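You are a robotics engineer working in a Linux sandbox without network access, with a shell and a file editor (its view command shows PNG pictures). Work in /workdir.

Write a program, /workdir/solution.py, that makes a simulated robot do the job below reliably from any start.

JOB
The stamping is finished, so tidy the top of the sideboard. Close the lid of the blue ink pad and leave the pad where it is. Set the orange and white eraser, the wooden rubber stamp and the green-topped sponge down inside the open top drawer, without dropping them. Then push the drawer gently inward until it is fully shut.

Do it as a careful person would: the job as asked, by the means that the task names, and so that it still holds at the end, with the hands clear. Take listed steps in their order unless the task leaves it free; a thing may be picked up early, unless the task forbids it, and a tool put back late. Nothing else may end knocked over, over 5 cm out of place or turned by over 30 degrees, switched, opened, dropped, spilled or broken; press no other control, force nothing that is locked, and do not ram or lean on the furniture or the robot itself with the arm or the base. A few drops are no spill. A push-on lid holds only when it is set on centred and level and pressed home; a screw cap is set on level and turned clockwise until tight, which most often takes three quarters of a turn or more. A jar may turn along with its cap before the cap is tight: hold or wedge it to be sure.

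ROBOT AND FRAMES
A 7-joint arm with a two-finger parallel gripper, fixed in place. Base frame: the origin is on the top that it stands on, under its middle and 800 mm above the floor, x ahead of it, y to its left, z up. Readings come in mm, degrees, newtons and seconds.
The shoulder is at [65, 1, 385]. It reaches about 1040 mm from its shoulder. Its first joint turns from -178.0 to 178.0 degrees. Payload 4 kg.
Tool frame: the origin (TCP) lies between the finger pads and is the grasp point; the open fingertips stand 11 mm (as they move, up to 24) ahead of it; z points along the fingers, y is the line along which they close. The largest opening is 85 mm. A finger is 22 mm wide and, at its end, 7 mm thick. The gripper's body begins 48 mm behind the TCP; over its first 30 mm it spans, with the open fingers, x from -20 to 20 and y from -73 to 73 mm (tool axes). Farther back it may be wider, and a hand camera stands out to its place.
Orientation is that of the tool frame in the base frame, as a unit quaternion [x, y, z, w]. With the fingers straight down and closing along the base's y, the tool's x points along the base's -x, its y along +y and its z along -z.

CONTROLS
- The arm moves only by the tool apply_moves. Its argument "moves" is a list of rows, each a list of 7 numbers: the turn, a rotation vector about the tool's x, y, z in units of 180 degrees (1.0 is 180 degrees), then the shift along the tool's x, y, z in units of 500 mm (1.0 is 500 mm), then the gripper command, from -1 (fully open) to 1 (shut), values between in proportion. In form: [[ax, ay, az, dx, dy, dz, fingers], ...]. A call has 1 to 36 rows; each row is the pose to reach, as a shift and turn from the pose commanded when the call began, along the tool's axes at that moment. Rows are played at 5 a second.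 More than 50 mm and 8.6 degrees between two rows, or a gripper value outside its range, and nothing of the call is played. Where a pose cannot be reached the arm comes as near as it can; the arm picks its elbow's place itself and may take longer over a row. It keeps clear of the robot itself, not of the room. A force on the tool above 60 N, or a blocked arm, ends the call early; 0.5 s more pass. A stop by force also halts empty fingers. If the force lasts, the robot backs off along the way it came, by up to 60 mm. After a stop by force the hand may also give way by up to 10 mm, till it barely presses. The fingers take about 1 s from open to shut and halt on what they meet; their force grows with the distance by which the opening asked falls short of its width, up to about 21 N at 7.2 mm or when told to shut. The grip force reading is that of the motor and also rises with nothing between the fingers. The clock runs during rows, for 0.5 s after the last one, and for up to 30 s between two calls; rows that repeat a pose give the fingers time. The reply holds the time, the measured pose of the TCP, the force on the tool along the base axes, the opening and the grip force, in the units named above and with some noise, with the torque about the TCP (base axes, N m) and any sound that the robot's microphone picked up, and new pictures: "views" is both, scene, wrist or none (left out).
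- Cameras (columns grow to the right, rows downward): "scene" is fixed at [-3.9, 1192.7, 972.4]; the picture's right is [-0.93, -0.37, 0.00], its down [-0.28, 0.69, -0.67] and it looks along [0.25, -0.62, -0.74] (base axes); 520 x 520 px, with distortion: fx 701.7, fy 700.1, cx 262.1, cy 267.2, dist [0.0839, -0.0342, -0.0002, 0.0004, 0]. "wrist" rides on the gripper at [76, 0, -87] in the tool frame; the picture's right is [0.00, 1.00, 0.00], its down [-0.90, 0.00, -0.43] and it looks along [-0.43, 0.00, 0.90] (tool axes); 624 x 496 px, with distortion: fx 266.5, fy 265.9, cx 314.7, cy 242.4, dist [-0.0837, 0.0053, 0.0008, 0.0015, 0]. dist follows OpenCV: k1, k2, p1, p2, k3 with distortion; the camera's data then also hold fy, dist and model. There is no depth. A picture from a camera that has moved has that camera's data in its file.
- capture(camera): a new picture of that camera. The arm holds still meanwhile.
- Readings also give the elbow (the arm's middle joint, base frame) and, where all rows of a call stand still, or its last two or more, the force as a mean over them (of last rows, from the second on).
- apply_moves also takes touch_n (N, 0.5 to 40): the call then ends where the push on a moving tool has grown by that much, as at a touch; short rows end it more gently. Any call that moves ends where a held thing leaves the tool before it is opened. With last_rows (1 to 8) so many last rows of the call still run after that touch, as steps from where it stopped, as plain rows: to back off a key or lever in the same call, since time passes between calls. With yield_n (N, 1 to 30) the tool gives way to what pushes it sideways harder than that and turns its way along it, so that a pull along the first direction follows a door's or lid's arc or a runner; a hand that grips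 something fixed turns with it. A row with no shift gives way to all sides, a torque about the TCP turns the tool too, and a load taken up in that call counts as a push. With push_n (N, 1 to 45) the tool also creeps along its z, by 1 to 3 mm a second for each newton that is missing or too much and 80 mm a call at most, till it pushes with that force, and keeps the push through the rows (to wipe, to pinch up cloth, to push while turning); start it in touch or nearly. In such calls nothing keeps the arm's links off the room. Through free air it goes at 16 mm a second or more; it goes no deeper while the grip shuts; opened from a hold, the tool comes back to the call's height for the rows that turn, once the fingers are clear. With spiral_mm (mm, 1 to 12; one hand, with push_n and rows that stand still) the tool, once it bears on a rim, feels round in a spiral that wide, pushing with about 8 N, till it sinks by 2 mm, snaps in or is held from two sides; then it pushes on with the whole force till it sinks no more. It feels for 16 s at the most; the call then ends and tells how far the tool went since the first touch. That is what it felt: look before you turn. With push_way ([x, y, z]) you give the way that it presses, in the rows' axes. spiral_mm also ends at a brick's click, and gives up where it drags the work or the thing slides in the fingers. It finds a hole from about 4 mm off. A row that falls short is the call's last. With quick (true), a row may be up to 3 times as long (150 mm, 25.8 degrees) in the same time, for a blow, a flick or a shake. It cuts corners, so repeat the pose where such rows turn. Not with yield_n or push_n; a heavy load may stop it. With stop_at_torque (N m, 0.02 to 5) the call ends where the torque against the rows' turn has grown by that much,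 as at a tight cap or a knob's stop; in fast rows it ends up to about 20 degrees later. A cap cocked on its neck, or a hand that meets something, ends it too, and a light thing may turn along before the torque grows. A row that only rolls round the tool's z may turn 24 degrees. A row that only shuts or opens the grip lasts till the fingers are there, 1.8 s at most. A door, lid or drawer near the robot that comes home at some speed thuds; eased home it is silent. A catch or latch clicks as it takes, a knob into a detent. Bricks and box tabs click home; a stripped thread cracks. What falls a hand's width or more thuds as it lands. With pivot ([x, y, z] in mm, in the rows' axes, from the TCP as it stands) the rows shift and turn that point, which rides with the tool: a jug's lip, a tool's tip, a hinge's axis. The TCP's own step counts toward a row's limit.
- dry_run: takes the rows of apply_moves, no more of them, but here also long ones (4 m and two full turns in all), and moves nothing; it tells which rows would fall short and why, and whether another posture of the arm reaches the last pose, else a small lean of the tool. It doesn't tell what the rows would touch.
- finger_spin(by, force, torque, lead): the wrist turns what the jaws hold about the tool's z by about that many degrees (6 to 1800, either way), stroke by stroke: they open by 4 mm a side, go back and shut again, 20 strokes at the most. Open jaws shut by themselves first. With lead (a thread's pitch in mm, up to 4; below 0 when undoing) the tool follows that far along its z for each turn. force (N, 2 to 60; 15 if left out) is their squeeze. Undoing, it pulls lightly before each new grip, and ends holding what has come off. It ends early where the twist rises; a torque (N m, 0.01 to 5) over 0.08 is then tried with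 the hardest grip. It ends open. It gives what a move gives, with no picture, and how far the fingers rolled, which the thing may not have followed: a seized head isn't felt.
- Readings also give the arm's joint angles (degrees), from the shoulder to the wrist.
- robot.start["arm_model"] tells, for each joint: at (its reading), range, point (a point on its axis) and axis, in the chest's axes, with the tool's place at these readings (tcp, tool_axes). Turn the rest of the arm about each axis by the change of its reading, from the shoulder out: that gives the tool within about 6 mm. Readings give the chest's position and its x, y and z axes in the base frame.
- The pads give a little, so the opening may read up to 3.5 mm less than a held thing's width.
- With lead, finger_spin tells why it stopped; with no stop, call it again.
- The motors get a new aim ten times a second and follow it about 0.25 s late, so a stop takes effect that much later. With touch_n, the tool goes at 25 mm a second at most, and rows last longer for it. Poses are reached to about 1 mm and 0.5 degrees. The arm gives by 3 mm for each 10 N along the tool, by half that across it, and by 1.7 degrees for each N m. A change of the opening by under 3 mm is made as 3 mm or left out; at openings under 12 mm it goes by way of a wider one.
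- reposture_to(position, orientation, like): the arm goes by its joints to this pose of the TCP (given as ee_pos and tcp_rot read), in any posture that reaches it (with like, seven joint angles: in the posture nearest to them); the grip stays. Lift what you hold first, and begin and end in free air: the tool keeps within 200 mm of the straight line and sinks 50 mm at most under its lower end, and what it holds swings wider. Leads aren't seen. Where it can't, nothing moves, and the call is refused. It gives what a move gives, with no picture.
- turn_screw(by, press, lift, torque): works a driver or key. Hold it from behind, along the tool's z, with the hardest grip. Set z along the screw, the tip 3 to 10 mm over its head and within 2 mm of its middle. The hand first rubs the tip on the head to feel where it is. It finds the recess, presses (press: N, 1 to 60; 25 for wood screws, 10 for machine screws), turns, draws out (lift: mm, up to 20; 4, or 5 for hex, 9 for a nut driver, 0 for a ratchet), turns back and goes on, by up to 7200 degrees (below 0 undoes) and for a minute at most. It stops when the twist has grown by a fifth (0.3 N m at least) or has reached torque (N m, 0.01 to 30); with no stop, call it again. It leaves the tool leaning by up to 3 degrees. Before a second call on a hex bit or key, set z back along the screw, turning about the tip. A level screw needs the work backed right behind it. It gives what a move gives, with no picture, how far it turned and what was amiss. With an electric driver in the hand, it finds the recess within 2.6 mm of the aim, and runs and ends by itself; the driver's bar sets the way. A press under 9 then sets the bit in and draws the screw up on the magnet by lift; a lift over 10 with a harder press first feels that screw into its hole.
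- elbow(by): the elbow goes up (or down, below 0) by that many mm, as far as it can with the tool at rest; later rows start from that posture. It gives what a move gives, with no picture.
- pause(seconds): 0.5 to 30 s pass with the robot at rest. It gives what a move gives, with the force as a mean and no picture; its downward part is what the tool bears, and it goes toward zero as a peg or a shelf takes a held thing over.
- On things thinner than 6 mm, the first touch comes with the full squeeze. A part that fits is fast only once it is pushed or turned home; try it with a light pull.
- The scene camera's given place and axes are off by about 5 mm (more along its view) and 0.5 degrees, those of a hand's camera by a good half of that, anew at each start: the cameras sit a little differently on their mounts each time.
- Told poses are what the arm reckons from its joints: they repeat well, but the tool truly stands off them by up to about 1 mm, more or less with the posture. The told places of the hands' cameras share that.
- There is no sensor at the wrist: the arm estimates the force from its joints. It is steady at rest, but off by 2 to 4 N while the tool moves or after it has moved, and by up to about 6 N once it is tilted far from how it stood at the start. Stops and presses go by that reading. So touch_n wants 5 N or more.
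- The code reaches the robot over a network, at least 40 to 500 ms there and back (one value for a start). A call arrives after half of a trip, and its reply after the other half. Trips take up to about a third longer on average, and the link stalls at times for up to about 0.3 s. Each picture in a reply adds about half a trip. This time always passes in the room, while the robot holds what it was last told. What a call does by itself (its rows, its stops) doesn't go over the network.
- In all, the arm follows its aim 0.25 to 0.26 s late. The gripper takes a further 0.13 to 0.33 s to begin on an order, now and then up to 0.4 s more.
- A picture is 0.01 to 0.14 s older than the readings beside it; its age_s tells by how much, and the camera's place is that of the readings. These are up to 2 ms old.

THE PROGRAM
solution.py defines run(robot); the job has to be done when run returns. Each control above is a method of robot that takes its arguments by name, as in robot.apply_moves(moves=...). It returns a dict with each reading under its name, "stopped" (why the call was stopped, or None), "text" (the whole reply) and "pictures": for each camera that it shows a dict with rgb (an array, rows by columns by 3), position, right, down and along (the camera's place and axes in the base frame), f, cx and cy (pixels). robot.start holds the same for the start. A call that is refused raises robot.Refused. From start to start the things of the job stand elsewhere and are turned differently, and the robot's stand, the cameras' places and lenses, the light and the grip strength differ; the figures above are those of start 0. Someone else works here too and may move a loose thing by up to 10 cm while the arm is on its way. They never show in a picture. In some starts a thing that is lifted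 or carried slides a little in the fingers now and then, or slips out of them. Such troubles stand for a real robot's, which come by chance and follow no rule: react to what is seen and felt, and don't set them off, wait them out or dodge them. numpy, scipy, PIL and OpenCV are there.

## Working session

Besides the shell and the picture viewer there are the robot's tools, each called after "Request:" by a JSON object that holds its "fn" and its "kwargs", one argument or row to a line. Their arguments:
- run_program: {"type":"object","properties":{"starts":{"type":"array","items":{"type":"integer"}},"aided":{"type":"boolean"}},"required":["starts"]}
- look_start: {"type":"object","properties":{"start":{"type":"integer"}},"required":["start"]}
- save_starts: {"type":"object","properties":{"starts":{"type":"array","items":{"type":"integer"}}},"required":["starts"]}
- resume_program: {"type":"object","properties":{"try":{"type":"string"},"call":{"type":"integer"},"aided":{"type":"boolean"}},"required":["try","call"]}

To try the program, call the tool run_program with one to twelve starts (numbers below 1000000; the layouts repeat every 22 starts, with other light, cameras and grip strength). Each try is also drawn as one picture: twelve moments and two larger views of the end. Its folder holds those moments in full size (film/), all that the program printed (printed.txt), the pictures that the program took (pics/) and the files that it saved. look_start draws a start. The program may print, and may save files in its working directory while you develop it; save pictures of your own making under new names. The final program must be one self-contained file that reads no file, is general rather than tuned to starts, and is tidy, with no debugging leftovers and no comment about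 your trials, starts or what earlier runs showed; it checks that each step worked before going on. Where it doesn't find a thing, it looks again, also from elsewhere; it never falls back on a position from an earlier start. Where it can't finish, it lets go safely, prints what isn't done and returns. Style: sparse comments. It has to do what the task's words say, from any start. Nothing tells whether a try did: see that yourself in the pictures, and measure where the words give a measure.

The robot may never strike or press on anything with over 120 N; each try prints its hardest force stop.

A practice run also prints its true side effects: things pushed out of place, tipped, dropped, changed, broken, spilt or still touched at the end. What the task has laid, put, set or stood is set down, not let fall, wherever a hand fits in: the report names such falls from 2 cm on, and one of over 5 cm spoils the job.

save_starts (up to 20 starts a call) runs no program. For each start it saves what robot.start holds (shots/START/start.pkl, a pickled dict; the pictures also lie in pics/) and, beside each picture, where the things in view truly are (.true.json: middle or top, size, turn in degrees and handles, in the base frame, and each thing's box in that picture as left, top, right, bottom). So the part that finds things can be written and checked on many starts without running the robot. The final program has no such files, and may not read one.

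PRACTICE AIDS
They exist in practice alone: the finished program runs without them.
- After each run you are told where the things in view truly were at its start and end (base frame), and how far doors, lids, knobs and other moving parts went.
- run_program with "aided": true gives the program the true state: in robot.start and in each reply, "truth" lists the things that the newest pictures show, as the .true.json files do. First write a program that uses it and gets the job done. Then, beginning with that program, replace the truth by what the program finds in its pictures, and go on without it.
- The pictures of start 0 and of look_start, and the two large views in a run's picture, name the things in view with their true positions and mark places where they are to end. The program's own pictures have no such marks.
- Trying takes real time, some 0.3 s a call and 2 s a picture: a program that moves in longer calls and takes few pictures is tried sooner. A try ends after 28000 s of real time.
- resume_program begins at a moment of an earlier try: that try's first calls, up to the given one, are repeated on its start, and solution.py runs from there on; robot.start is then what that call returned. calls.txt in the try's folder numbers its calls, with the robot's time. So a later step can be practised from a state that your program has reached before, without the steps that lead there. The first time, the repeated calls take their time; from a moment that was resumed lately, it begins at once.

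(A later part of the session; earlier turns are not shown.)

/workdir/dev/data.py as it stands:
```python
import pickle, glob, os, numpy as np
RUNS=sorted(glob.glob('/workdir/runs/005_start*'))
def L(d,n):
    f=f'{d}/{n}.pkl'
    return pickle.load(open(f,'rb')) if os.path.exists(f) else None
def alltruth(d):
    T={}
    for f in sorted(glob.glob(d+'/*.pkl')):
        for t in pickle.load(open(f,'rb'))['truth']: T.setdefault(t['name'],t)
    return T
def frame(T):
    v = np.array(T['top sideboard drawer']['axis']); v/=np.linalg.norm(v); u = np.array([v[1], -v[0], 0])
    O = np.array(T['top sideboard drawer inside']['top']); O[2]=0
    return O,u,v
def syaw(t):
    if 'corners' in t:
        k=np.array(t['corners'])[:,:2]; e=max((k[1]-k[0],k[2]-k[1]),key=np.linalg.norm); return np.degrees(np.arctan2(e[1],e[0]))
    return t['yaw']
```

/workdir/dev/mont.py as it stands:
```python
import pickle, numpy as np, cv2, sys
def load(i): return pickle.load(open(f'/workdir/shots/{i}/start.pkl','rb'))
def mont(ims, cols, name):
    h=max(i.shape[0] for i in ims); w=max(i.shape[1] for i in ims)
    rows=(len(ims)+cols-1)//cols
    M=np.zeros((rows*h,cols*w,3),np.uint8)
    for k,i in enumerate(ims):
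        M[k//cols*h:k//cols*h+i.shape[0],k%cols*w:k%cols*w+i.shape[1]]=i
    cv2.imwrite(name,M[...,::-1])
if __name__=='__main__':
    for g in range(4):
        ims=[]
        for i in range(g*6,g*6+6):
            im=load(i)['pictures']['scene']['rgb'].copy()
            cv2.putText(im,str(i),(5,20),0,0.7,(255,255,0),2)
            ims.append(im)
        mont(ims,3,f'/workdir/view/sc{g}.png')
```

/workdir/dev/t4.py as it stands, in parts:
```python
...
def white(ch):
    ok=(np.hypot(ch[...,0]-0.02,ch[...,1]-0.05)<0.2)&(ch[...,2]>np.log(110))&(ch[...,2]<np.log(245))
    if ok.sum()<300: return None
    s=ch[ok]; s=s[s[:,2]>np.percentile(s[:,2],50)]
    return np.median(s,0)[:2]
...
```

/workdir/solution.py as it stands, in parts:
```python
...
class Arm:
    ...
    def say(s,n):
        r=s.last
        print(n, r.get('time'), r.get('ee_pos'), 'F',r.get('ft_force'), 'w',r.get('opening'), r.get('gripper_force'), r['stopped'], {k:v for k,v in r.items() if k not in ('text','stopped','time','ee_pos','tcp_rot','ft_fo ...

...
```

View /workdir/view/a.png

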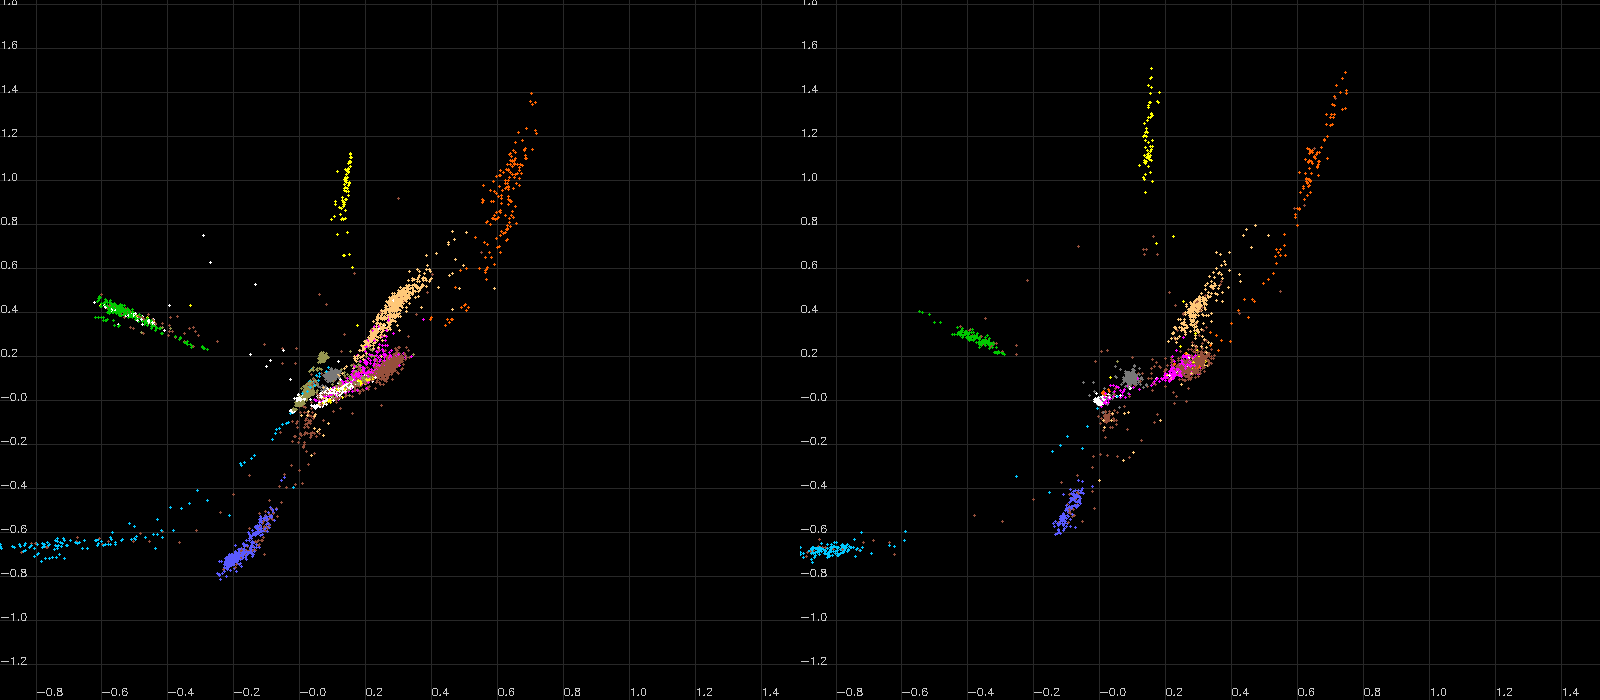

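```bash
cd /workdir
mkdir -p src; cat > build.sh <<'E'
#!/bin/bash
cd /workdir; cat src/[a-z]_*.py > dev/lib.py; [ "$1" = lib ] || cp dev/lib.py solution.py
E
chmod +x build.sh
cat > src/a_head.py <<'E'
"""Tidy the sideboard: shut the ink pad, set three things down in the drawer, shut the drawer.

Lengths are in mm, angles in degrees. A tool pose is (x, y, z, yaw, pitch, roll): with pitch and
roll at zero the fingers point down and the tool's x (the camera's side) points along yaw.
"""
import itertools

import cv2
import numpy as np
from scipy.spatial.transform import Rotation

UP = np.array([0.0, 0.0, 1.0])
FULL_OPENING = 85.0

# The sideboard, in its own frame: x along the front edge of the top, from the drawer's middle,
# y outward from that edge. The drawer's y values count from the outer face of its front.
TOP_DEPTH, TOP_THICKNESS = 417.0, 25.0
SHUT_FACE = -10.0
FRONT_HALF, FRONT_THICKNESS, FRONT_TOP = 224.0, 20.0, -32.0
INSIDE_HALF, INSIDE_FRONT, INSIDE_BACK = 185.0, -31.0, -350.0
DRAWER_RIM, DRAWER_FLOOR, RAIL_TOP = -122.0, -224.0, -80.0

PAD_SIZE = (110.0, 72.0, 12.0)
HINGE_HEIGHT, LID_THICKNESS = 8.0, 7.0
CUP_RADIUS, CUP_HEIGHT = 39.0, 93.0


class Unfinished(Exception):
    """A step could not be completed."""


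def wrap(angle):
    return (angle + 180.0) % 360.0 - 180.0


def heading(vector):
    return np.degrees(np.arctan2(vector[1], vector[0]))


def turn(axis, angle):
    c, s = np.cos(np.radians(angle)), np.sin(np.radians(angle))
    return np.array({"x": [[1, 0, 0], [0, c, -s], [0, s, c]],
                     "y": [[c, 0, s], [0, 1, 0], [-s, 0, c]],
                     "z": [[c, -s, 0], [s, c, 0], [0, 0, 1]]}[axis])


def tool_axes(yaw, pitch=0.0, roll=0.0):
    return turn("z", yaw) @ np.diag([1.0, -1.0, -1.0]) @ turn("y", pitch) @ turn("x", roll)


def block(x, y, z):
    return np.array(list(itertools.product(x, y, z)), float)


def drum(radius, heights, sides=12):
    angles = np.linspace(0, 2 * np.pi, sides, endpoint=False)
    return np.array([(radius * np.cos(a), radius * np.sin(a), z) for z in heights for a in angles])


def ball(radius, height):
    return np.concatenate([drum(radius * np.cos(a), [height + radius * np.sin(a)], 16)
                           for a in np.radians(np.arange(-75, 76, 25))])


def rounded(length, width, heights, cut):
    x, y = length / 2, width / 2
    return np.r_[block((-x, x), (cut - y, y - cut), heights), block((cut - x, x - cut), (-y, y), heights)]


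class Frame:
    """An upright frame: an origin and a turn about the vertical."""

    def __init__(self, x, y, yaw, z=0.0):
        self.origin, self.yaw, self.axes = np.array([x, y, z], float), yaw, turn("z", yaw)

    def world(self, points):
        return np.asarray(points, float) @ self.axes.T + self.origin

    def local(self, points):
        return (np.asarray(points, float) - self.origin) @ self.axes


def fingertip(opening):
    """How far the fingertips stand ahead of the TCP."""
    return np.sqrt(57.5 ** 2 - (opening / 2 - 5.5) ** 2) - 33.0


def finger_parts(opening):
    """Convex parts of the fingers and the palm in the tool frame."""
    half, tip = opening / 2, fingertip(opening)
    knuckle = max(63.0 + 7.0 * opening / FULL_OPENING, half + 30.0)
    outline = [(half, tip - 37), (half + 9, tip - 35), (half + 31, tip - 48), (knuckle, -68),
               (knuckle, -92), (8, -80)]
    finger = [block((-11, 11), (half, half + 7.5), (tip - 38, tip)),
              np.array([(x, y, z) for x in (-19, 19) for y, z in outline])]
    return finger + [part * (1, -1, 1) for part in finger] + [block((-20, 20), (-38, 38), (-85, -62))]


E
cat > src/b_vision.py <<'E'
# ---------------------------------------------------------------- pictures

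def ramp(value, width):
    return np.clip(value / width, -1.0, 1.0)


# Scores from -1 to 1, of a = log(red / green), b = log(green / blue) and the log brightness
# relative to the sideboard's wood.
COLOURS = {
    "wood": lambda a, b, _: ramp(np.minimum(a - 0.9 * b - 0.02, a - 0.05), 0.04),
    "beech": lambda a, b, _: ramp(np.minimum.reduce([b - 0.95 * a, b - 0.2, a - 0.14, a - 0.35 * b, 0.56 - a]), 0.04),
    "orange": lambda a, b, _: ramp(np.minimum(a - 0.4, b - 0.28), 0.05),
    "yellow": lambda a, b, _: ramp(np.minimum.reduce([b - 0.45, 0.35 * b - a, a + 0.1]), 0.06),
    "green": lambda a, b, _: ramp(np.minimum(-a - 0.1, b - a - 0.3), 0.08),
    "felt": lambda a, b, _: ramp(np.minimum(-b - 0.27, a - 0.5 * b), 0.08),
    "blue": lambda a, b, _: ramp(-b - 0.25, 0.1),
    "black": lambda a, b, v: ramp(np.minimum.reduce([0.14 - a - b, b + 0.3, (0.1 - v) / 4]), 0.06),
    "white": lambda a, b, v: ramp(np.minimum(0.14 - np.hypot(a, b), (v - 0.3) / 4), 0.05),
    "lining": lambda a, b, v: ramp(np.maximum(np.minimum(0.075 - np.hypot(a, b), v / 4), b - 0.6), 0.04),
}


def log_colours(rgb):
    logs = np.log(cv2.GaussianBlur(rgb.astype(np.float32), (0, 0), 0.8) + 4.0)
    return logs[..., 0] - logs[..., 1], logs[..., 1] - logs[..., 2], logs[..., 1]


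def white_point(rgb):
    """The colour cast, from the brightest of the nearly neutral pixels."""
    a, b, value = log_colours(rgb)
    neutral = (np.hypot(a - 0.04, b - 0.06) < 0.22) & (rgb.max(axis=2) < 250)
    if not neutral.any():
        return 0.0, 0.0
    bright = neutral & (value >= np.percentile(value[neutral], 92))
    return float(np.median(a[bright])), float(np.median(b[bright]))


def sample(image, pixels):
    pixels = np.asarray(pixels, np.float32)
    return cv2.remap(image, pixels[..., 0], pixels[..., 1], cv2.INTER_LINEAR)


class View:
    """A picture without distortion, with its camera and the pixels that show the room."""

    def __init__(self, picture, white, shift=(0.0, 0.0, 0.0), hidden=(), zoom=1.0):
        self.axes = np.array([picture[key] for key in ("right", "down", "along")], float)
        self.position = np.array(picture["position"], float) + np.asarray(shift) @ self.axes
        rgb = np.asarray(picture["rgb"])
        lens = np.array([[picture["f"], 0, picture["cx"]], [0, picture.get("fy", picture["f"]), picture["cy"]], [0, 0, 1]])
        self.size = np.round(np.array(rgb.shape[1::-1]) * 1.2 * zoom).astype(int)
        self.focal, self.centre = picture["f"] * zoom, self.size / 2.0
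        ideal = np.array([[self.focal, 0, self.centre[0]], [0, self.focal, self.centre[1]], [0, 0, 1]])
        lookup = cv2.initUndistortRectifyMap(lens, np.array(picture.get("dist", [0] * 5), float), None, ideal,
                                             tuple(self.size), cv2.CV_32FC1)
        if zoom < 1:
            rgb = cv2.GaussianBlur(rgb, (0, 0), 0.4 / zoom)
        self.rgb = cv2.remap(rgb, *lookup, cv2.INTER_LINEAR, borderMode=cv2.BORDER_REPLICATE)
        self.clear = cv2.remap(np.ones(rgb.shape[:2], np.uint8), *lookup, cv2.INTER_NEAREST)
        self.hide(hidden)
        a, b, value = log_colours(self.rgb)
        a, b = a - white[0], b - white[1]
        wood = (COLOURS["wood"](a, b, value) > 0.5) & (self.clear > 0)
        self.logs = a, b, value - np.median(value[wood] if wood.sum() > 200 else value)
        self.scores = {}

    def hide(self, parts):
        mask = np.zeros_like(self.clear)
        for points in parts:
            self.fill(mask, points, 1)
        self.clear[cv2.dilate(mask, np.ones((7, 7), np.uint8)) > 0] = 0
        self.scores = {}

    def score(self, colour):
        if colour not in self.scores:
            self.scores[colour] = (COLOURS[colour](*self.logs) * self.clear).astype(np.float32)
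        return self.scores[colour]

    def pixels(self, points):
        local = (points - self.position) @ self.axes.T
        return local[..., :2] / np.maximum(local[..., 2:], 20.0) * self.focal + self.centre

    def point(self, pixels, height):
        """Where the rays through these pixels meet a level plane."""
        flat = (np.asarray(pixels, float) - self.centre) / self.focal
        rays = flat @ self.axes[:2] + self.axes[2]
        return self.position + rays * (height - self.position[2]) / np.minimum(rays[..., 2:], -1e-3)

    def fill(self, canvas, points, value, corner=(0, 0)):
        outline = cv2.convexHull(np.round((self.pixels(points) - corner) * 8).astype(np.int32))
        cv2.fillConvexPoly(canvas, outline, value, cv2.LINE_8, 3)

    def match(self, parts):
        """Summed colour score under the parts, painted in their order, and the pixels seen of them."""
        pixels = self.pixels(np.concatenate([points for _, points in parts]))
        x0, y0 = np.maximum(pixels.min(axis=0), 0).astype(int)
        x1, y1 = np.minimum(pixels.max(axis=0) + 2, self.size).astype(int)
        if x1 <= x0 or y1 <= y0:
            return 0.0, 0.0
        colours = list(dict.fromkeys(colour for colour, _ in parts))
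        labels = np.zeros((y1 - y0, x1 - x0), np.uint8)
        for colour, points in parts:
            self.fill(labels, points, colours.index(colour) + 1, (x0, y0))
        total = sum(self.score(colour)[y0:y1, x0:x1][labels == k + 1].sum()
                    for k, colour in enumerate(colours) if colour)
        return float(total), float(np.count_nonzero(labels * self.clear[y0:y1, x0:x1]))

    def blobs(self, colour, height, least_area):
        """Middles of the patches of a colour on a level plane, largest first."""
        mask = cv2.morphologyEx((self.score(colour) > 0).astype(np.uint8), cv2.MORPH_OPEN, np.ones((3, 3), np.uint8))
        _, _, stats, middles = cv2.connectedComponentsWithStats(mask)
        points = self.point(middles[1:], height)
        areas = stats[1:, cv2.CC_STAT_AREA] * ((points - self.position) @ self.axes[2] / self.focal) ** 2
        return [points[k] for k in np.argsort(-areas) if areas[k] > least_area]


def climb(gain, start, steps, halvings):
    """Pattern search for a maximum."""
    best, steps = np.array(start, float), np.array(steps, float)
    value = gain(best)
    for _ in range(halvings + 1):
        for _ in range(12):
            before = value
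            for step in np.diag(steps)[steps != 0]:
                for trial in (best + step, best - step):
                    result = gain(trial)
                    if result > value:
                        best, value = trial, result
                        break
            if value == before:
                break
        steps = steps / 2
    return best, value


def fit(views, paint, starts, steps, halvings=4):
    """The parameters at which paint(parameters, view) suits the views best, and how well (1 is perfect)."""
    def gain(parameters):
        return sum(view.match(paint(parameters, view))[0] for view in views)

    rough = max((climb(gain, start, steps, 1) for start in starts), key=lambda found: found[1])[0]
    best, value = climb(gain, rough, np.array(steps) / 2, halvings - 1)
    return best, value / max(sum(view.match(paint(best, view))[1] for view in views), 60.0)


def far_first(parts, view):
    return sorted(parts, key=lambda part: -np.linalg.norm(part[1].mean(axis=0) - view.position))


def mount_shift(views, tools):
    """The hand camera's true offset along its own axes, from the edges of the open finger pads."""
    half = FULL_OPENING / 2 + 0.2
    edges = [((11, half + 0.6, 8), (11, half + 0.6, -24)), ((11, half + 7.3, 8), (11, half + 7.3, -24)),
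             ((11, half + 2, 10.5), (11, half + 6, 10.5)), ((8, half, 10.5), (-8, half, 10.5)),
             ((-11, half, 7), (-11, half, -12))]
    lines = np.array([np.linspace(*edge, 10) * (1, side, 1) for edge in edges for side in (1, -1)])
    view, (position, axes) = views[0], tools[0]
    lines = lines @ axes.T + position
    along = view.pixels(lines[:, -1]) - view.pixels(lines[:, 0])
    normals = (along[:, ::-1] * (1, -1) / np.linalg.norm(along, axis=1, keepdims=True))[:, None]
    images = [cv2.GaussianBlur(np.log(v.rgb.astype(np.float32) + 10), (0, 0), 0.9) for v in views]

    def gain(shift):
        pixels = view.pixels(lines - shift @ view.axes)
        steps = [np.linalg.norm(sample(image, pixels + normals) - sample(image, pixels - normals), axis=-1)
                 for image in images]
        return np.sqrt(steps).mean() - 2e-4 * shift @ shift

    grid = np.array(list(itertools.product(np.arange(-7, 7.1, 1), np.arange(-7, 7.1, 1), (-6, -3, 0, 3, 6))))
    starts = grid[np.argsort([-gain(shift) for shift in grid])[:6]]
    return max((climb(gain, start, (0.6, 0.6, 1.5), 3) for start in starts), key=lambda found: found[1])[0]


E
./build.sh lib; cd dev; cat > util.py <<'E'
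from lib import *
from data import *
from mont import mont
def toolpose(st, pic):
    p0=st['pictures']['wrist']; A0=np.array([p0[k] for k in ('right','down','along')]); R0=Rotation.from_quat(st['tcp_rot']).as_matrix()
    A=np.array([pic[k] for k in ('right','down','along')])
    return np.array(pic['position'])+A.T@(A0@(np.array(st['ee_pos'])-p0['position'])), A.T@A0@R0
def wview(st,pic,white,shift=(0,0,0),w=85,zoom=1):
    p,R=toolpose(st,pic)
    return View(pic,white,shift,[q@R.T+p+np.asarray(shift)@np.zeros((3,3)) for q in finger_parts(w)],zoom)
def W(d,n): return L(d,n)['pictures']['wrist']
def outline(im,view,parts,col=(0,255,0),k=1,corner=(0,0)):
    for _,P in parts:
        h=cv2.convexHull(np.round(((view.pixels(P)-corner+.5)*k-.5)*8).astype(np.int32)); cv2.polylines(im,[h],True,col,1,cv2.LINE_AA,3)
def classmap(v):
    COL=dict(wood=(90,40,30),lining=(160,160,160),black=(60,0,80),white=(255,255,255),beech=(255,200,120),orange=(255,90,0),green=(0,200,0),blue=(0,200,255),felt=(70,70,255),yellow=(255,255,0))
    im=np.zeros_like(v.rgb)
    for k,c in COL.items(): im[v.score(k)>0]=c
    im[v.clear==0]=v.rgb[v.clear==0]//2+40
    return im
E
cat > t5.py <<'E'
from util import *
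import time
ims=[];SH={}
for d in RUNS:
    st=L(d,'start'); wh=white_point(W(d,'s1')['rgb']); pics=[W(d,n) for n in ('s1','s2','s3')]
    vs=[wview(st,p,wh) for p in pics]; t=time.time()
    sh=mount_shift(vs,[toolpose(st,p) for p in pics]); 
    pics2=[W(d,n) for n in ('pad','tamp','s3')]
    sh2=mount_shift([wview(st,p,wh) for p in pics2],[toolpose(st,p) for p in pics2])
    print(d[-2:],np.round(wh,2),np.round(white_point(st['pictures']['wrist']['rgb']),2),sh.round(1),sh2.round(1),round(time.time()-t,1)); SH[d]=sh
    v=wview(st,pics[1],wh,sh); p,R=toolpose(st,pics[1]); k=2; c=np.array([240,310])
    im=cv2.resize(v.rgb[310:420,240:510],None,fx=k,fy=k,interpolation=cv2.INTER_CUBIC); im=(255*(im/255.)**.6).astype(np.uint8)
    outline(im,v,[(0,block((11,),(s*42.7,s*50),(11,-26.5))@R.T+p) for s in (1,-1)]+[(0,block((11,-11),(s*42.7,),(11,-26.5))@R.T+p) for s in (1,-1)],k=k,corner=c); ims.append(im)
pickle.dump(SH,open('sh.pkl','wb'))
mont(ims[:9],3,'/workdir/view/a.png')
ims=[]
for d in (RUNS[1],RUNS[4]):
    st=L(d,'start'); wh=white_point(W(d,'s1')['rgb'])
    for n in ('s1','s3','tamp'): ims.append(classmap(wview(st,W(d,n),wh,SH[d]))[30:500,60:690])
mont(ims,3,'/workdir/view/b.png')
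E
python3 t5.py
```

```text
45 [0.05 0.1 ] [0.06 0.12] [-1.1 -0.1 -5.6] [-1.2 -0.3 -5.6] 0.3
46 [0.05 0.1 ] [0.05 0.12] [ 0.  -1.5  2.2] [ 0.  -1.3  2.1] 0.2
47 [0.03 0.05] [0.04 0.06] [-1.5  2.5  1.5] [-1.6  2.5  1.5] 0.2
49 [0.02 0.06] [0.02 0.07] [0.2 3.7 4.9] [0.3 3.9 4.5] 0.2
52 [0.02 0.02] [0.03 0.04] [ 2.2 -3.2  7.5] [ 2.2 -3.   7.3] 0.2
53 [0.04 0.05] [0.04 0.06] [-1.5 -1.3  0.4] [-1.5 -1.4  0.6] 0.2
57 [0.07 0.04] [0.07 0.06] [-1.1 -4.3 -6. ] [-1.2 -4.7 -5.8] 0.2
58 [0.02 0.06] [0.02 0.07] [ 0.  -2.7 -0.9] [ 0.  -2.5 -1.1] 0.2
59 [0.05 0.05] [0.05 0.06] [ 1.3 -4.8 -3.4] [ 1.3 -4.8 -3.2] 0.2
61 [0.03 0.04] [0.03 0.06] [ 2.3 -0.7 -1.3] [ 2.3 -0.8 -1.3] 0.3
62 [0.02 0.01] [0.09 0.04] [0.6 0.5 2.2] [0.7 0.6 2.1] 0.2
63 [0.07 0.08] [0.07 0.08] [-0.2  0.3 -0.8] [-0.2  0.3 -0.6] 0.2
```

View /workdir/view/a.png

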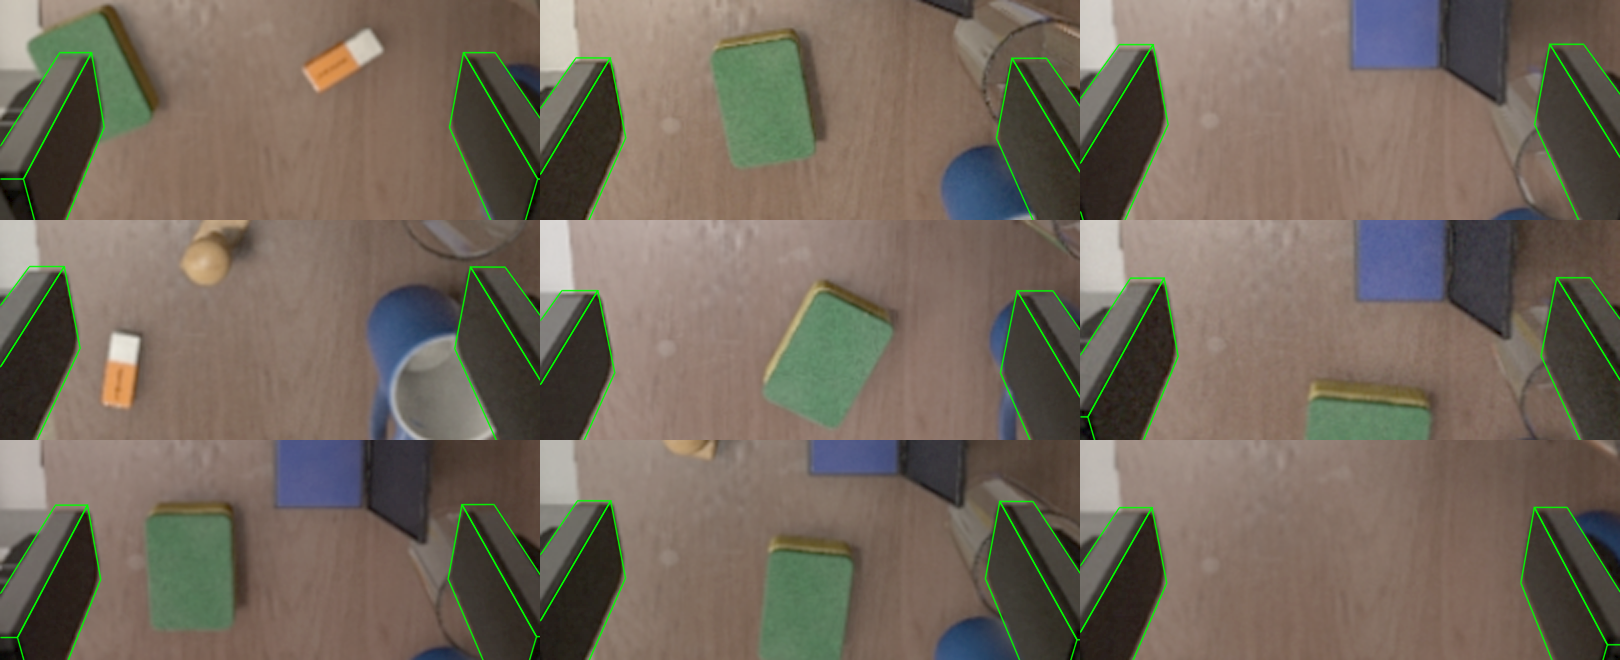

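View /workdir/view/b.png

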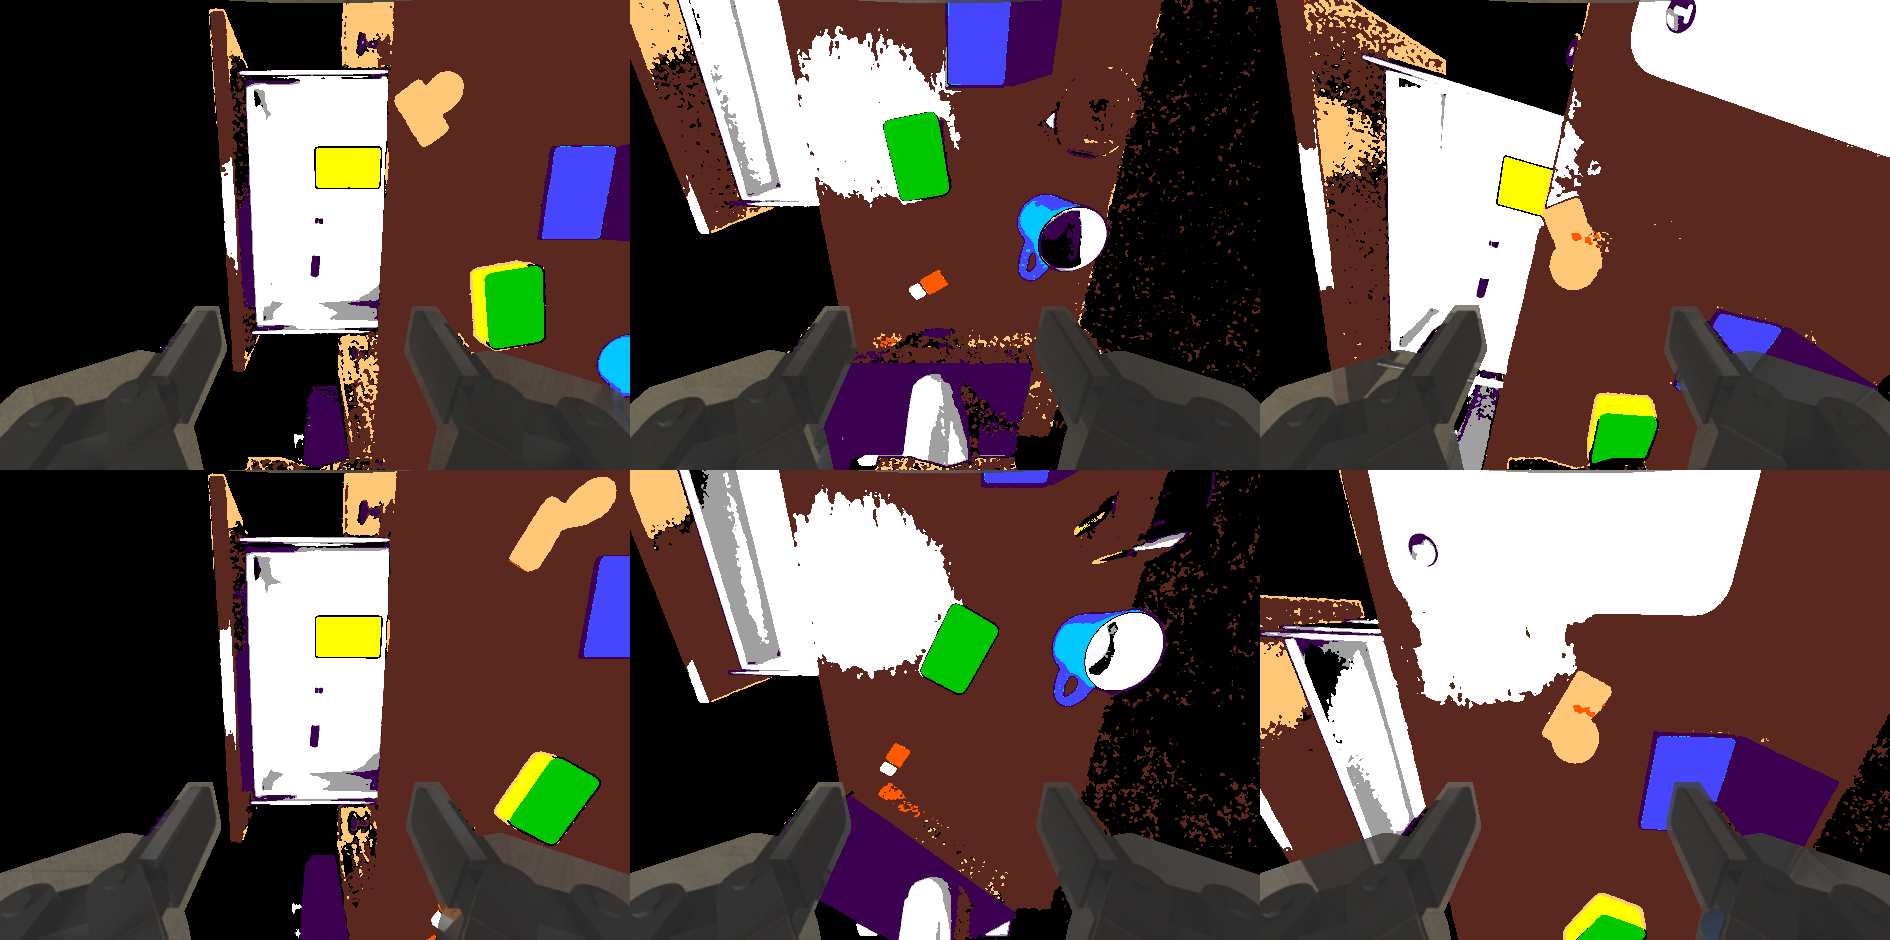

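```bash
cd /workdir; python3 - <<'E'
import re
p='src/a_head.py'; s=open(p).read()
s=s.replace("block((-20, 20), (-38, 38), (-85, -62))","block((-20, 20), (-38, 38), (-85, -52))")
open(p,'w').write(s)
p='src/b_vision.py'; s=open(p).read()
s=s.replace('''    "beech": lambda a, b, _: ramp(np.minimum.reduce([b - 0.95 * a, b - 0.2, a - 0.14, a - 0.35 * b, 0.56 - a]), 0.04),
    "orange": lambda a, b, _: ramp(np.minimum(a - 0.4, b - 0.28), 0.05),
''','''    "beech": lambda a, b, v: ramp(least(b - 0.95 * a, b - 0.2, a - 0.14, a - 0.35 * b, 0.56 - a, (v + 0.9) / 8), 0.04),
    "orange": lambda a, b, v: ramp(least(a - 0.4, b - 0.28, (v + 0.9) / 4), 0.05),
''')
s=re.sub(r"np\.minimum\.reduce\(\[(.*?)\]\)",r"least(\1)",s)
s=s.replace("ramp(np.minimum(","ramp(least(").replace("np.maximum(np.minimum(0.075","np.maximum(least(0.075")
s=s.replace('''def ramp(value, width):''','''def least(*values):
    return np.minimum.reduce(values)


def ramp(value, width):''')
s=s.replace('''least(0.14 - np.hypot(a, b), (v - 0.3) / 4), 0.05)''','''least(0.09 - np.hypot(a, b), (v - 0.3) / 4), 0.04)''')
open(p,'w').write(s)
E
cat > src/c_things.py <<'E'
# ---------------------------------------------------------------- what is in the room

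class Rest:
    """One way in which a thing can lie, with its grips as (point, closing direction, width)."""

    def __init__(self, parts, tipped=0.0, grips=None):
        parts = [(colour, points @ turn("x", tipped).T) for colour, points in parts]
        corners = np.concatenate([points for _, points in parts])
        low, high = corners.min(axis=0), corners.max(axis=0)
        foot = np.r_[(low + high)[:2] / 2, low[2]]
        self.parts = [(colour, points - foot) for colour, points in parts]
        self.size, self.tipped = high - low, tipped
        self.grips = grips or [((0.0, 0.0, 0.0), 90.0 * k, self.size[k]) for k in (1, 0) if self.size[k] < 70]


ERASER = [("white", block((9.5, 31), (-11, 11), (0, 12))), ("orange", block((-30.5, 9.5), (-11.3, 11.3), (0, 12.3)))]
SPONGE = [("yellow", rounded(90, 60, (0, 23), 4)), ("green", rounded(90, 60, (24, 32), 4))]
STAMP = [("beech", rounded(62, 32, (4, 21), 2)), ("beech", drum(8, (21, 48))), ("beech", ball(16.5, 61))]
STAMP[0][1][STAMP[0][1][:, 2] < 5, 2] = 0

# For each thing: its telling colours, the height at which they show, and the ways it can lie.
THINGS = {
    "eraser": (("orange",), 8, [Rest(ERASER), Rest(ERASER, 90)]),
    "stamp": (("beech",), 35, [Rest(STAMP, 0, [((0.0, 0.0, 61.0), angle, 32.0) for angle in range(0, 180, 15)]),
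                               Rest(STAMP, 90, [((0.0, 27.0, 0.0), 0.0, 62.0)])]),
    "sponge": (("green", "yellow"), 28, [Rest(SPONGE), Rest(SPONGE, 90), Rest(SPONGE, 180)]),
}


class Thing:
    def __init__(self, name, rest, frame, quality=1.0):
        self.name, self.rest, self.frame, self.quality = name, rest, frame, quality

    def parts(self):
        return [(colour, self.frame.world(points)) for colour, points in self.rest.parts]


def fit_thing(name, rest, views, starts, floor, steps=(8, 8, 16)):
    def paint(place, view):
        return far_first(Thing(name, rest, Frame(*place, floor)).parts(), view)

    place, quality = fit(views, paint, starts, steps)
    return Thing(name, rest, Frame(*place, floor), quality)


def explained(thing, views):
    """The share of the thing's colours round it that its outline covers."""
    inside = around = 0
    for view in views:
        patch = np.logical_or.reduce([view.score(colour) > 0.5 for colour in THINGS[thing.name][0]])
        outline = np.zeros_like(view.clear)
        for _, points in thing.parts():
            view.fill(outline, points, 1)
        reach = int(12 * view.focal / np.linalg.norm(thing.frame.origin - view.position)) + 2
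        inside += np.count_nonzero(patch & (cv2.dilate(outline, np.ones((3, 3), np.uint8)) > 0))
        around += np.count_nonzero(patch & (cv2.dilate(outline, np.ones((2 * reach + 1,) * 2, np.uint8)) > 0))
    return inside / max(around, 1)


def find_thing(name, views, floor, allowed):
    """The best match for a thing that lies on a level floor where allowed(point) holds, or None."""
    colours, height, rests = THINGS[name]
    spots = []
    for view, colour in itertools.product(views, colours):
        for point in view.blobs(colour, floor + height, 200)[:6]:
            if allowed(point) and all(np.linalg.norm(point - spot) > 30 for spot in spots):
                spots.append(point)
    found = []
    for rest in rests:
        for spot in spots[:8]:
            thing = fit_thing(name, rest, views, [(*spot[:2], yaw) for yaw in range(0, 360, 45)], floor)
            thing.quality *= explained(thing, views) * (0.92 if rest.tipped else 1.0)
            found += [thing] if allowed(thing.frame.origin) else []
        if found and max(thing.quality for thing in found) > 0.75:
            break
    best = max(found, key=lambda thing: thing.quality, default=None)
    return best if best and best.quality > 0.45 else None


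class Pad:
    """The ink pad; its frame's y points from the hinge to the front."""

    def __init__(self, x, y, yaw, angle):
        self.frame, self.angle = Frame(x, y, yaw), angle
        self.hinge = np.array([0, -PAD_SIZE[1] / 2, HINGE_HEIGHT])

    def on_lid(self, points, angle=None):
        return self.frame.world(np.asarray(points) @ turn("x", self.angle if angle is None else angle).T + self.hinge)

    def parts(self, view):
        x, y = PAD_SIZE[0] / 2, PAD_SIZE[1] / 2
        body = [("black", self.frame.world(block((-x, x), (-y, y), (0, 9)))),
                ("felt", self.frame.world(block((4 - x, x - 4), (4 - y, y - 4), (9,))))]
        return body + [("black", self.on_lid(block((-x, x), (0, 2 * y), (0, LID_THICKNESS))))]


def fit_pad(views, starts, steps=(8, 8, 12, 12)):
    place, quality = fit(views, lambda place, view: Pad(*place).parts(view), starts, steps)
    return Pad(*place), quality


def find_pad(views, allowed):
    spots = [point for view in views for point in view.blobs("felt", 9, 1500)[:2] if allowed(point)]
    starts = [(*spot[:2], yaw, 100) for spot in spots for yaw in range(0, 360, 30)]
    if not starts:
        return None
    pad, quality = fit_pad(views, starts)
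    return pad if quality > 0.55 else None


class Sideboard:
    def __init__(self, x, y, yaw, pulled):
        self.frame, self.face = Frame(x, y, yaw), SHUT_FACE + pulled

    def parts(self, view):
        wall = INSIDE_HALF + 6
        box = block((-wall, wall), (max(self.face - 290, -90), self.face - FRONT_THICKNESS - 3), (DRAWER_FLOOR, DRAWER_RIM))
        front = block((-FRONT_HALF, FRONT_HALF), (self.face - FRONT_THICKNESS, self.face), (DRAWER_FLOOR - 15, FRONT_TOP))
        top = block((-260, 260), (-130, 0), (-TOP_THICKNESS, 0))
        parts = [("lining", box), ("wood", front)]
        if self.frame.local(view.position)[1] < self.face - FRONT_THICKNESS:
            parts.reverse()
        return [(colour, self.frame.world(points)) for colour, points in parts + [("wood", top)]]

    def on_top(self, point, margin=0.0):
        x, y, _ = self.frame.local(point)
        return -TOP_DEPTH - margin < y < margin and abs(x) < 700

    def in_drawer(self, point):
        x, y, _ = self.frame.local(point)
        return abs(x) < INSIDE_HALF and INSIDE_BACK < y - self.face < INSIDE_FRONT


def fit_sideboard(views, starts, steps):
    place, quality = fit(views, lambda place, view: Sideboard(*place).parts(view), starts, steps, 5)
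    return Sideboard(*place), quality


def find_sideboard(views):
    """A rough place of the open drawer, from its light lining between the wood of top and front."""
    spots = [point for view in views for point in view.blobs("lining", DRAWER_RIM - 30, 8000)[:4]
             if 200 < np.hypot(*point[:2]) < 1100]
    starts = [(*Frame(*spot[:2], yaw).world((0, -50, 0))[:2], yaw, 200) for spot in spots for yaw in range(0, 360, 30)]
    if not starts:
        return None
    board, quality = fit_sideboard(views, starts, (40, 40, 14, 0))
    return board if quality > 0.45 else None


E
./build.sh lib; cd dev; cat > t6.py <<'E'
from util import *
import time
SH=pickle.load(open('sh.pkl','rb'))
NM={'eraser':'eraser','stamp':'rubber stamp','sponge':'sponge'}; KEY={'eraser':'aser','stamp':'tamp','sponge':'onge'}
ims=[]
for d in RUNS:
    st=L(d,'start'); wh=white_point(W(d,'s1')['rgb']); T=alltruth(d); O,u,v=frame(T); yaw=heading(u)
    V={n:wview(st,W(d,n),wh,SH[d]) for n in ('s1','s2','s3','pad','aser','tamp','onge') if L(d,n)}
    E0=O-20*v; t=time.time()
    b,q=fit_sideboard([V['s1'],V['s2']],[(E0[0]+9,E0[1]-9,yaw+3,200)],(12,12,3,16))
    out=f"{d[-2:]} board {Frame(*E0[:2],yaw).local(b.frame.origin)[:2].round(1)} {wrap(b.frame.yaw-yaw):.1f} face {b.face+Frame(*E0[:2],yaw).local(b.frame.origin)[1]:.1f} q{q:.2f}"
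    im=V['s1'].rgb.copy(); outline(im,V['s1'],b.parts(V['s1']))
    p=find_pad([V['s2'],V['s3']],b.on_top); p2,q=fit_pad([V['pad']],[(*p.frame.origin[:2],p.frame.yaw,p.angle)]); tp=T['ink pad']
    out+=f" | pad {p2.frame.local(tp['centre'])[:2].round(1)} {wrap(p2.frame.yaw-yaw):.1f} {p.angle:.0f} {p2.angle:.0f} q{q:.2f}\n   "
    outline(im,V['s1'],p2.parts(0))
    for n in NM:
        tt=T[NM[n]]
        for vs in ([V['s1'],V['s2'],V['s3']],[V[KEY[n]]] if KEY[n] in V else []):
            th=find_thing(n,vs,0,b.on_top) if vs else None
            out+=f" {n[:3]} "+(f"{(th.frame.origin-tt['centre'])[:2].round(1)} {wrap(2*(th.frame.yaw-syaw(tt)))/2:.0f} q{th.quality:.2f}{'T' if th.rest.tipped else ''}" if th else 'None')
            if th and len(vs)==1: outline(im,V['s1'],th.parts())
    print(out,round(time.time()-t,1)); ims.append(im[40:440,200:750])
mont(ims[1:4],3,'/workdir/view/a.png')
E
python3 t6.py
```

```text
45 board [-24.7  -0.8] -0.6 face 218.2 q0.69 | pad [-0.3 -0.4] 0.0 105 108 q0.85
    era [-1.  -0.3] -1 q0.59 era None sta [ 2.5 -0.4] 2 q0.78 sta [-0.4 -0.6] -3 q0.73 spo [-0.6  0.3] -0 q0.90 spo None 1.2
46 board [-24.   -1.9] -1.5 face 218.1 q0.69 | pad [-0.9 -2. ] 0.0 108 108 q0.84
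    era [1.1 0.7] 5 q0.56 era [ 3.1 -1. ] 2 q0.65 sta [ 3.  -0.9] 6 q0.74 sta [2.5 0.3] -3 q0.79 spo [ 2.4 -0.6] -1 q0.97 spo [4.  0.3] -1 q0.96 1.1
47 board [-22.5   4.1] 0.0 face 222.1 q0.73 | pad [ 1.9 -1.2] 0.0 109 109 q0.86
    era [-1.3  4.9] -2 q0.52 era [-0.1  4. ] 0 q0.57 sta [1.2 5.1] 7 q0.68 sta [0.9 3.5] -3 q0.53 spo [0.7 5.3] 1 q0.96 spo [1.8 3.4] -0 q0.95 1.4
49 board [-27.   -1.6] -1.0 face 218.9 q0.64 | pad [3.1 0.5] 0.0 108 107 q0.84
    era [-0.6  1.9] 4 q0.55 era [-2.7 -1.3] 0 q0.78 sta [-2.9  1.4] 0 q0.68 sta [-2.7 -0.5] 4 q0.78 spo [-3.1 -0.1] 2 q0.89 spo [-1.2 -0.8] 0 q0.96 1.4
52 board [-13.8  -3.2] -0.7 face 215.3 q0.81 | pad [-0.5 -0.7] 0.0 108 108 q0.87
    era None era [ 3.2 -0.1] 2 q0.63 sta [ 3.7 -1.8] -6 q0.71 sta [ 2.6 -1.2] 5 q0.70 spo [ 2.6 -0.5] 1 q0.95 spo [3.8 0.4] -0 q0.96 0.9
53 board [-5.3 -3.2] 0.2 face 215.3 q0.74 | pad [-0.5  0.4] 0.8 108 107 q0.84
    era None era None sta [2.9 2. ] 2 q0.58 sta [ 2.2 -0.7] -2 q0.75 spo [ 2.9 -0.5] 1 q0.92 spo [3.1 0.4] 0 q0.96 1.2
57 board [-18.8   0.3] -1.2 face 217.8 q0.73 | pad [-1.4 -2.1] 0.0 108 108 q0.86
    era [ 3.4 -1.3] 3 q0.58 era [ 3.1 -1.1] 2 q0.77 sta [ 2.5 -2.3] 2 q0.63 sta [ 1.5 -2.1] -6 q0.73 spo [ 2.2 -2.2] 1 q0.94 spo [ 3.2 -2.7] 1 q0.96 1.2
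58 board [-19.1  -0. ] -1.1 face 219.0 q0.78 | pad [-0.5 -1.7] 0.0 108 109 q0.87
    era None era [0.  3.5] -2 q0.69 sta [2.9 3.6] 6 q0.61 sta [0.8 3.8] 2 q0.75 spo [2. 5.] -0 q0.95 spo [1.2 4.6] -0 q0.93 1.2
59 board [-3.7  1.1] -0.2 face 218.6 q0.64 | pad [ 0.2 -4. ] 0.0 106 107 q0.87
    era [ 4.2 -2.5] 0 q0.61 era [ 4.6 -2.9] 0 q0.65 sta [ 5.5 -3.1] 2 q0.64 sta [ 5.  -2.2] -6 q0.68 spo [ 4.1 -2. ] -1 q0.94 spo [ 3.3 -3.7] -1 q0.97 1.2
61 board [-25.5  -1.5] -1.1 face 216.5 q0.65 | pad [-1.1 -0.1] 0.0 108 108 q0.87
    era [-1.2 -0.3] -5 q0.61 era None sta [ 0.9 -1.6] -7 q0.66 sta [ 2.3 -0.7] 4 q0.73 spo [ 0.9 -1.3] 0 q0.92 spo [ 3.  -1.1] -1 q0.96 0.9
62 board [-18.8   3. ] -0.3 face 221.0 q0.75 | pad [ 1.8 -2.7] 0.0 109 107 q0.87
    era [3.5 3.6] -1 q0.53 era [1.6 2.7] 1 q0.45 sta [2.7 3.4] 5 q0.57 sta [0.7 3.3] -3 q0.73 spo [3.  3.7] 0 q0.88 spo [2.3 4.1] 0 q0.96 1.3
63 board [-21.8   1.9] -0.8 face 220.9 q0.80 | pad [ 3.1 -1.8] 0.0 108 107 q0.84
    era [-0.4  3.4] -4 q0.50 era [2.5 3. ] -1 q0.46 sta None sta None spo [1.9 2.9] -1 q0.94 spo [2.  1.9] 0 q0.96 1.1
```

View /workdir/view/a.png

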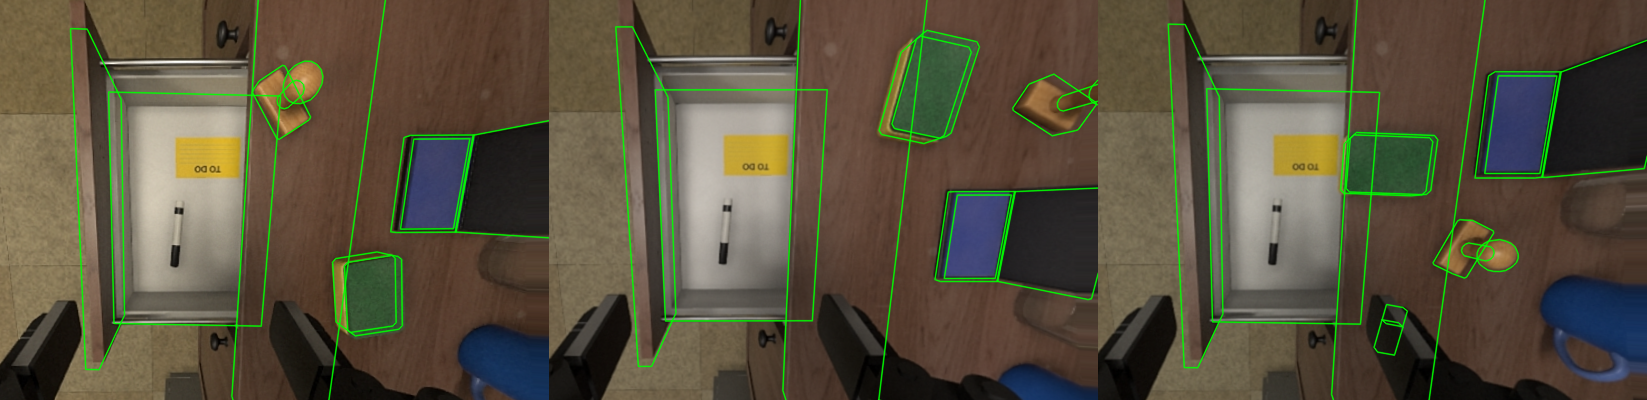

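```bash
cd /workdir
cd dev; cat > t7.py <<'E'
from util import *
from scipy.optimize import least_squares
SH=pickle.load(open('sh.pkl','rb'))
rows=[]
for d in RUNS:
    st=L(d,'start'); wh=white_point(W(d,'s1')['rgb']); T=alltruth(d); O,u,v=frame(T); yaw=heading(u)
    obs=[]
    for n in ('s1','s2','s3','pad','aser','tamp','onge'):
        if not L(d,n): continue
        V=wview(st,W(d,n),wh,SH[d]); p,R=toolpose(st,W(d,n))
        tt=T['sponge']; th=Thing('sponge',THINGS['sponge'][2][0],Frame(*tt['centre'][:2],syaw(tt)))
        def vis(parts):
            px=V.pixels(np.concatenate([q for _,q in parts])); return sample(V.clear,px[None]).all()
        if vis(th.parts()):
            f=fit_thing('sponge',th.rest,[V],[(*tt['centre'][:2],syaw(tt))],0); obs.append((V,th.frame.origin+UP*28,f.frame.origin+UP*28))
        tp=T['ink pad']; pd=Pad(*tp['centre'][:2],yaw,110)
        if vis(pd.parts(0)[:2]):
            f,q=fit_pad([V],[(*tp['centre'][:2],yaw,110)]); obs.append((V,pd.frame.origin+UP*9,f.frame.origin+UP*9))
    def res(x):
        r=[]
        for V,P,Q in obs:
            a=Rotation.from_rotvec(np.radians(x[3:])).apply((P-V.position)@V.axes.T-x[:3]); b=(Q-V.position)@V.axes.T
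            r+=list((a[:2]/a[2]-b[:2]/b[2])*b[2])
        return np.r_[r,x[:3]*0.1,x[3:]*1]
    s=least_squares(res,np.zeros(6)); p0=st['pictures']['wrist']; R0=Rotation.from_quat(st['tcp_rot']).as_matrix()
    print(d[-2:],len(obs),'finger',SH[d].round(1),'extra',s.x[:3].round(1),s.x[3:].round(2),'rms',np.std(s.fun[:-6]).round(2),'told',(R0.T@(p0['position']-np.array(st['ee_pos']))).round(1))
E
python3 t7.py
```

```text
45 5 finger [-1.1 -0.1 -5.6] extra [-0.1 -0.1  1.5] [-0.12  0.04  0.07] rms 0.58 told [ 77.   -0.8 -86.9]
46 8 finger [ 0.  -1.5  2.2] extra [1.5 2.4 0.9] [0.04 0.37 0.2 ] rms 0.81 told [ 75.    0.1 -86.5]
47 8 finger [-1.5  2.5  1.5] extra [2.7 3.6 2.2] [-0.61 -0.14 -0.11] rms 0.74 told [ 76.4   1.3 -86.7]
49 7 finger [0.2 3.7 4.9] extra [ 3.1 -0.4  1.9] [-0.29  0.25 -0.13] rms 0.69 told [ 78.    0.3 -86.6]
52 7 finger [ 2.2 -3.2  7.5] extra [-1.3  0.8  0.7] [0.18 0.1  0.32] rms 0.71 told [ 75.5  -1.7 -86.8]
53 9 finger [-1.5 -1.3  0.4] extra [0.4 1.7 0.9] [-0.13  0.39 -0.33] rms 0.58 told [ 75.9  -1.  -86.9]
57 11 finger [-1.1 -4.3 -6. ] extra [-0.2  3.4  3.3] [-0.05  0.06  0.26] rms 0.88 told [ 75.1  -0.2 -86.5]
58 11 finger [ 0.  -2.7 -0.9] extra [ 1.2 -0.8  1.5] [0.82 0.15 0.18] rms 1.02 told [ 75.5   0.8 -86.8]
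59 7 finger [ 1.3 -4.8 -3.4] extra [1.2 2.2 1.9] [ 0.34  0.08 -0.15] rms 0.71 told [ 74.9   0.4 -86.7]
61 8 finger [ 2.3 -0.7 -1.3] extra [-1.1  1.   2.5] [-0.08  0.08  0.24] rms 0.75 told [ 75.2  -0.4 -86.5]
62 8 finger [0.6 0.5 2.2] extra [3.4 1.4 2. ] [ 0.15  0.14 -0.05] rms 0.67 told [ 76.7   1.3 -86.9]
63 9 finger [-0.2  0.3 -0.8] extra [1.5 1.7 2.8] [-0.09 -0.13 -0.22] rms 0.74 told [ 76.    1.  -86.6]
```

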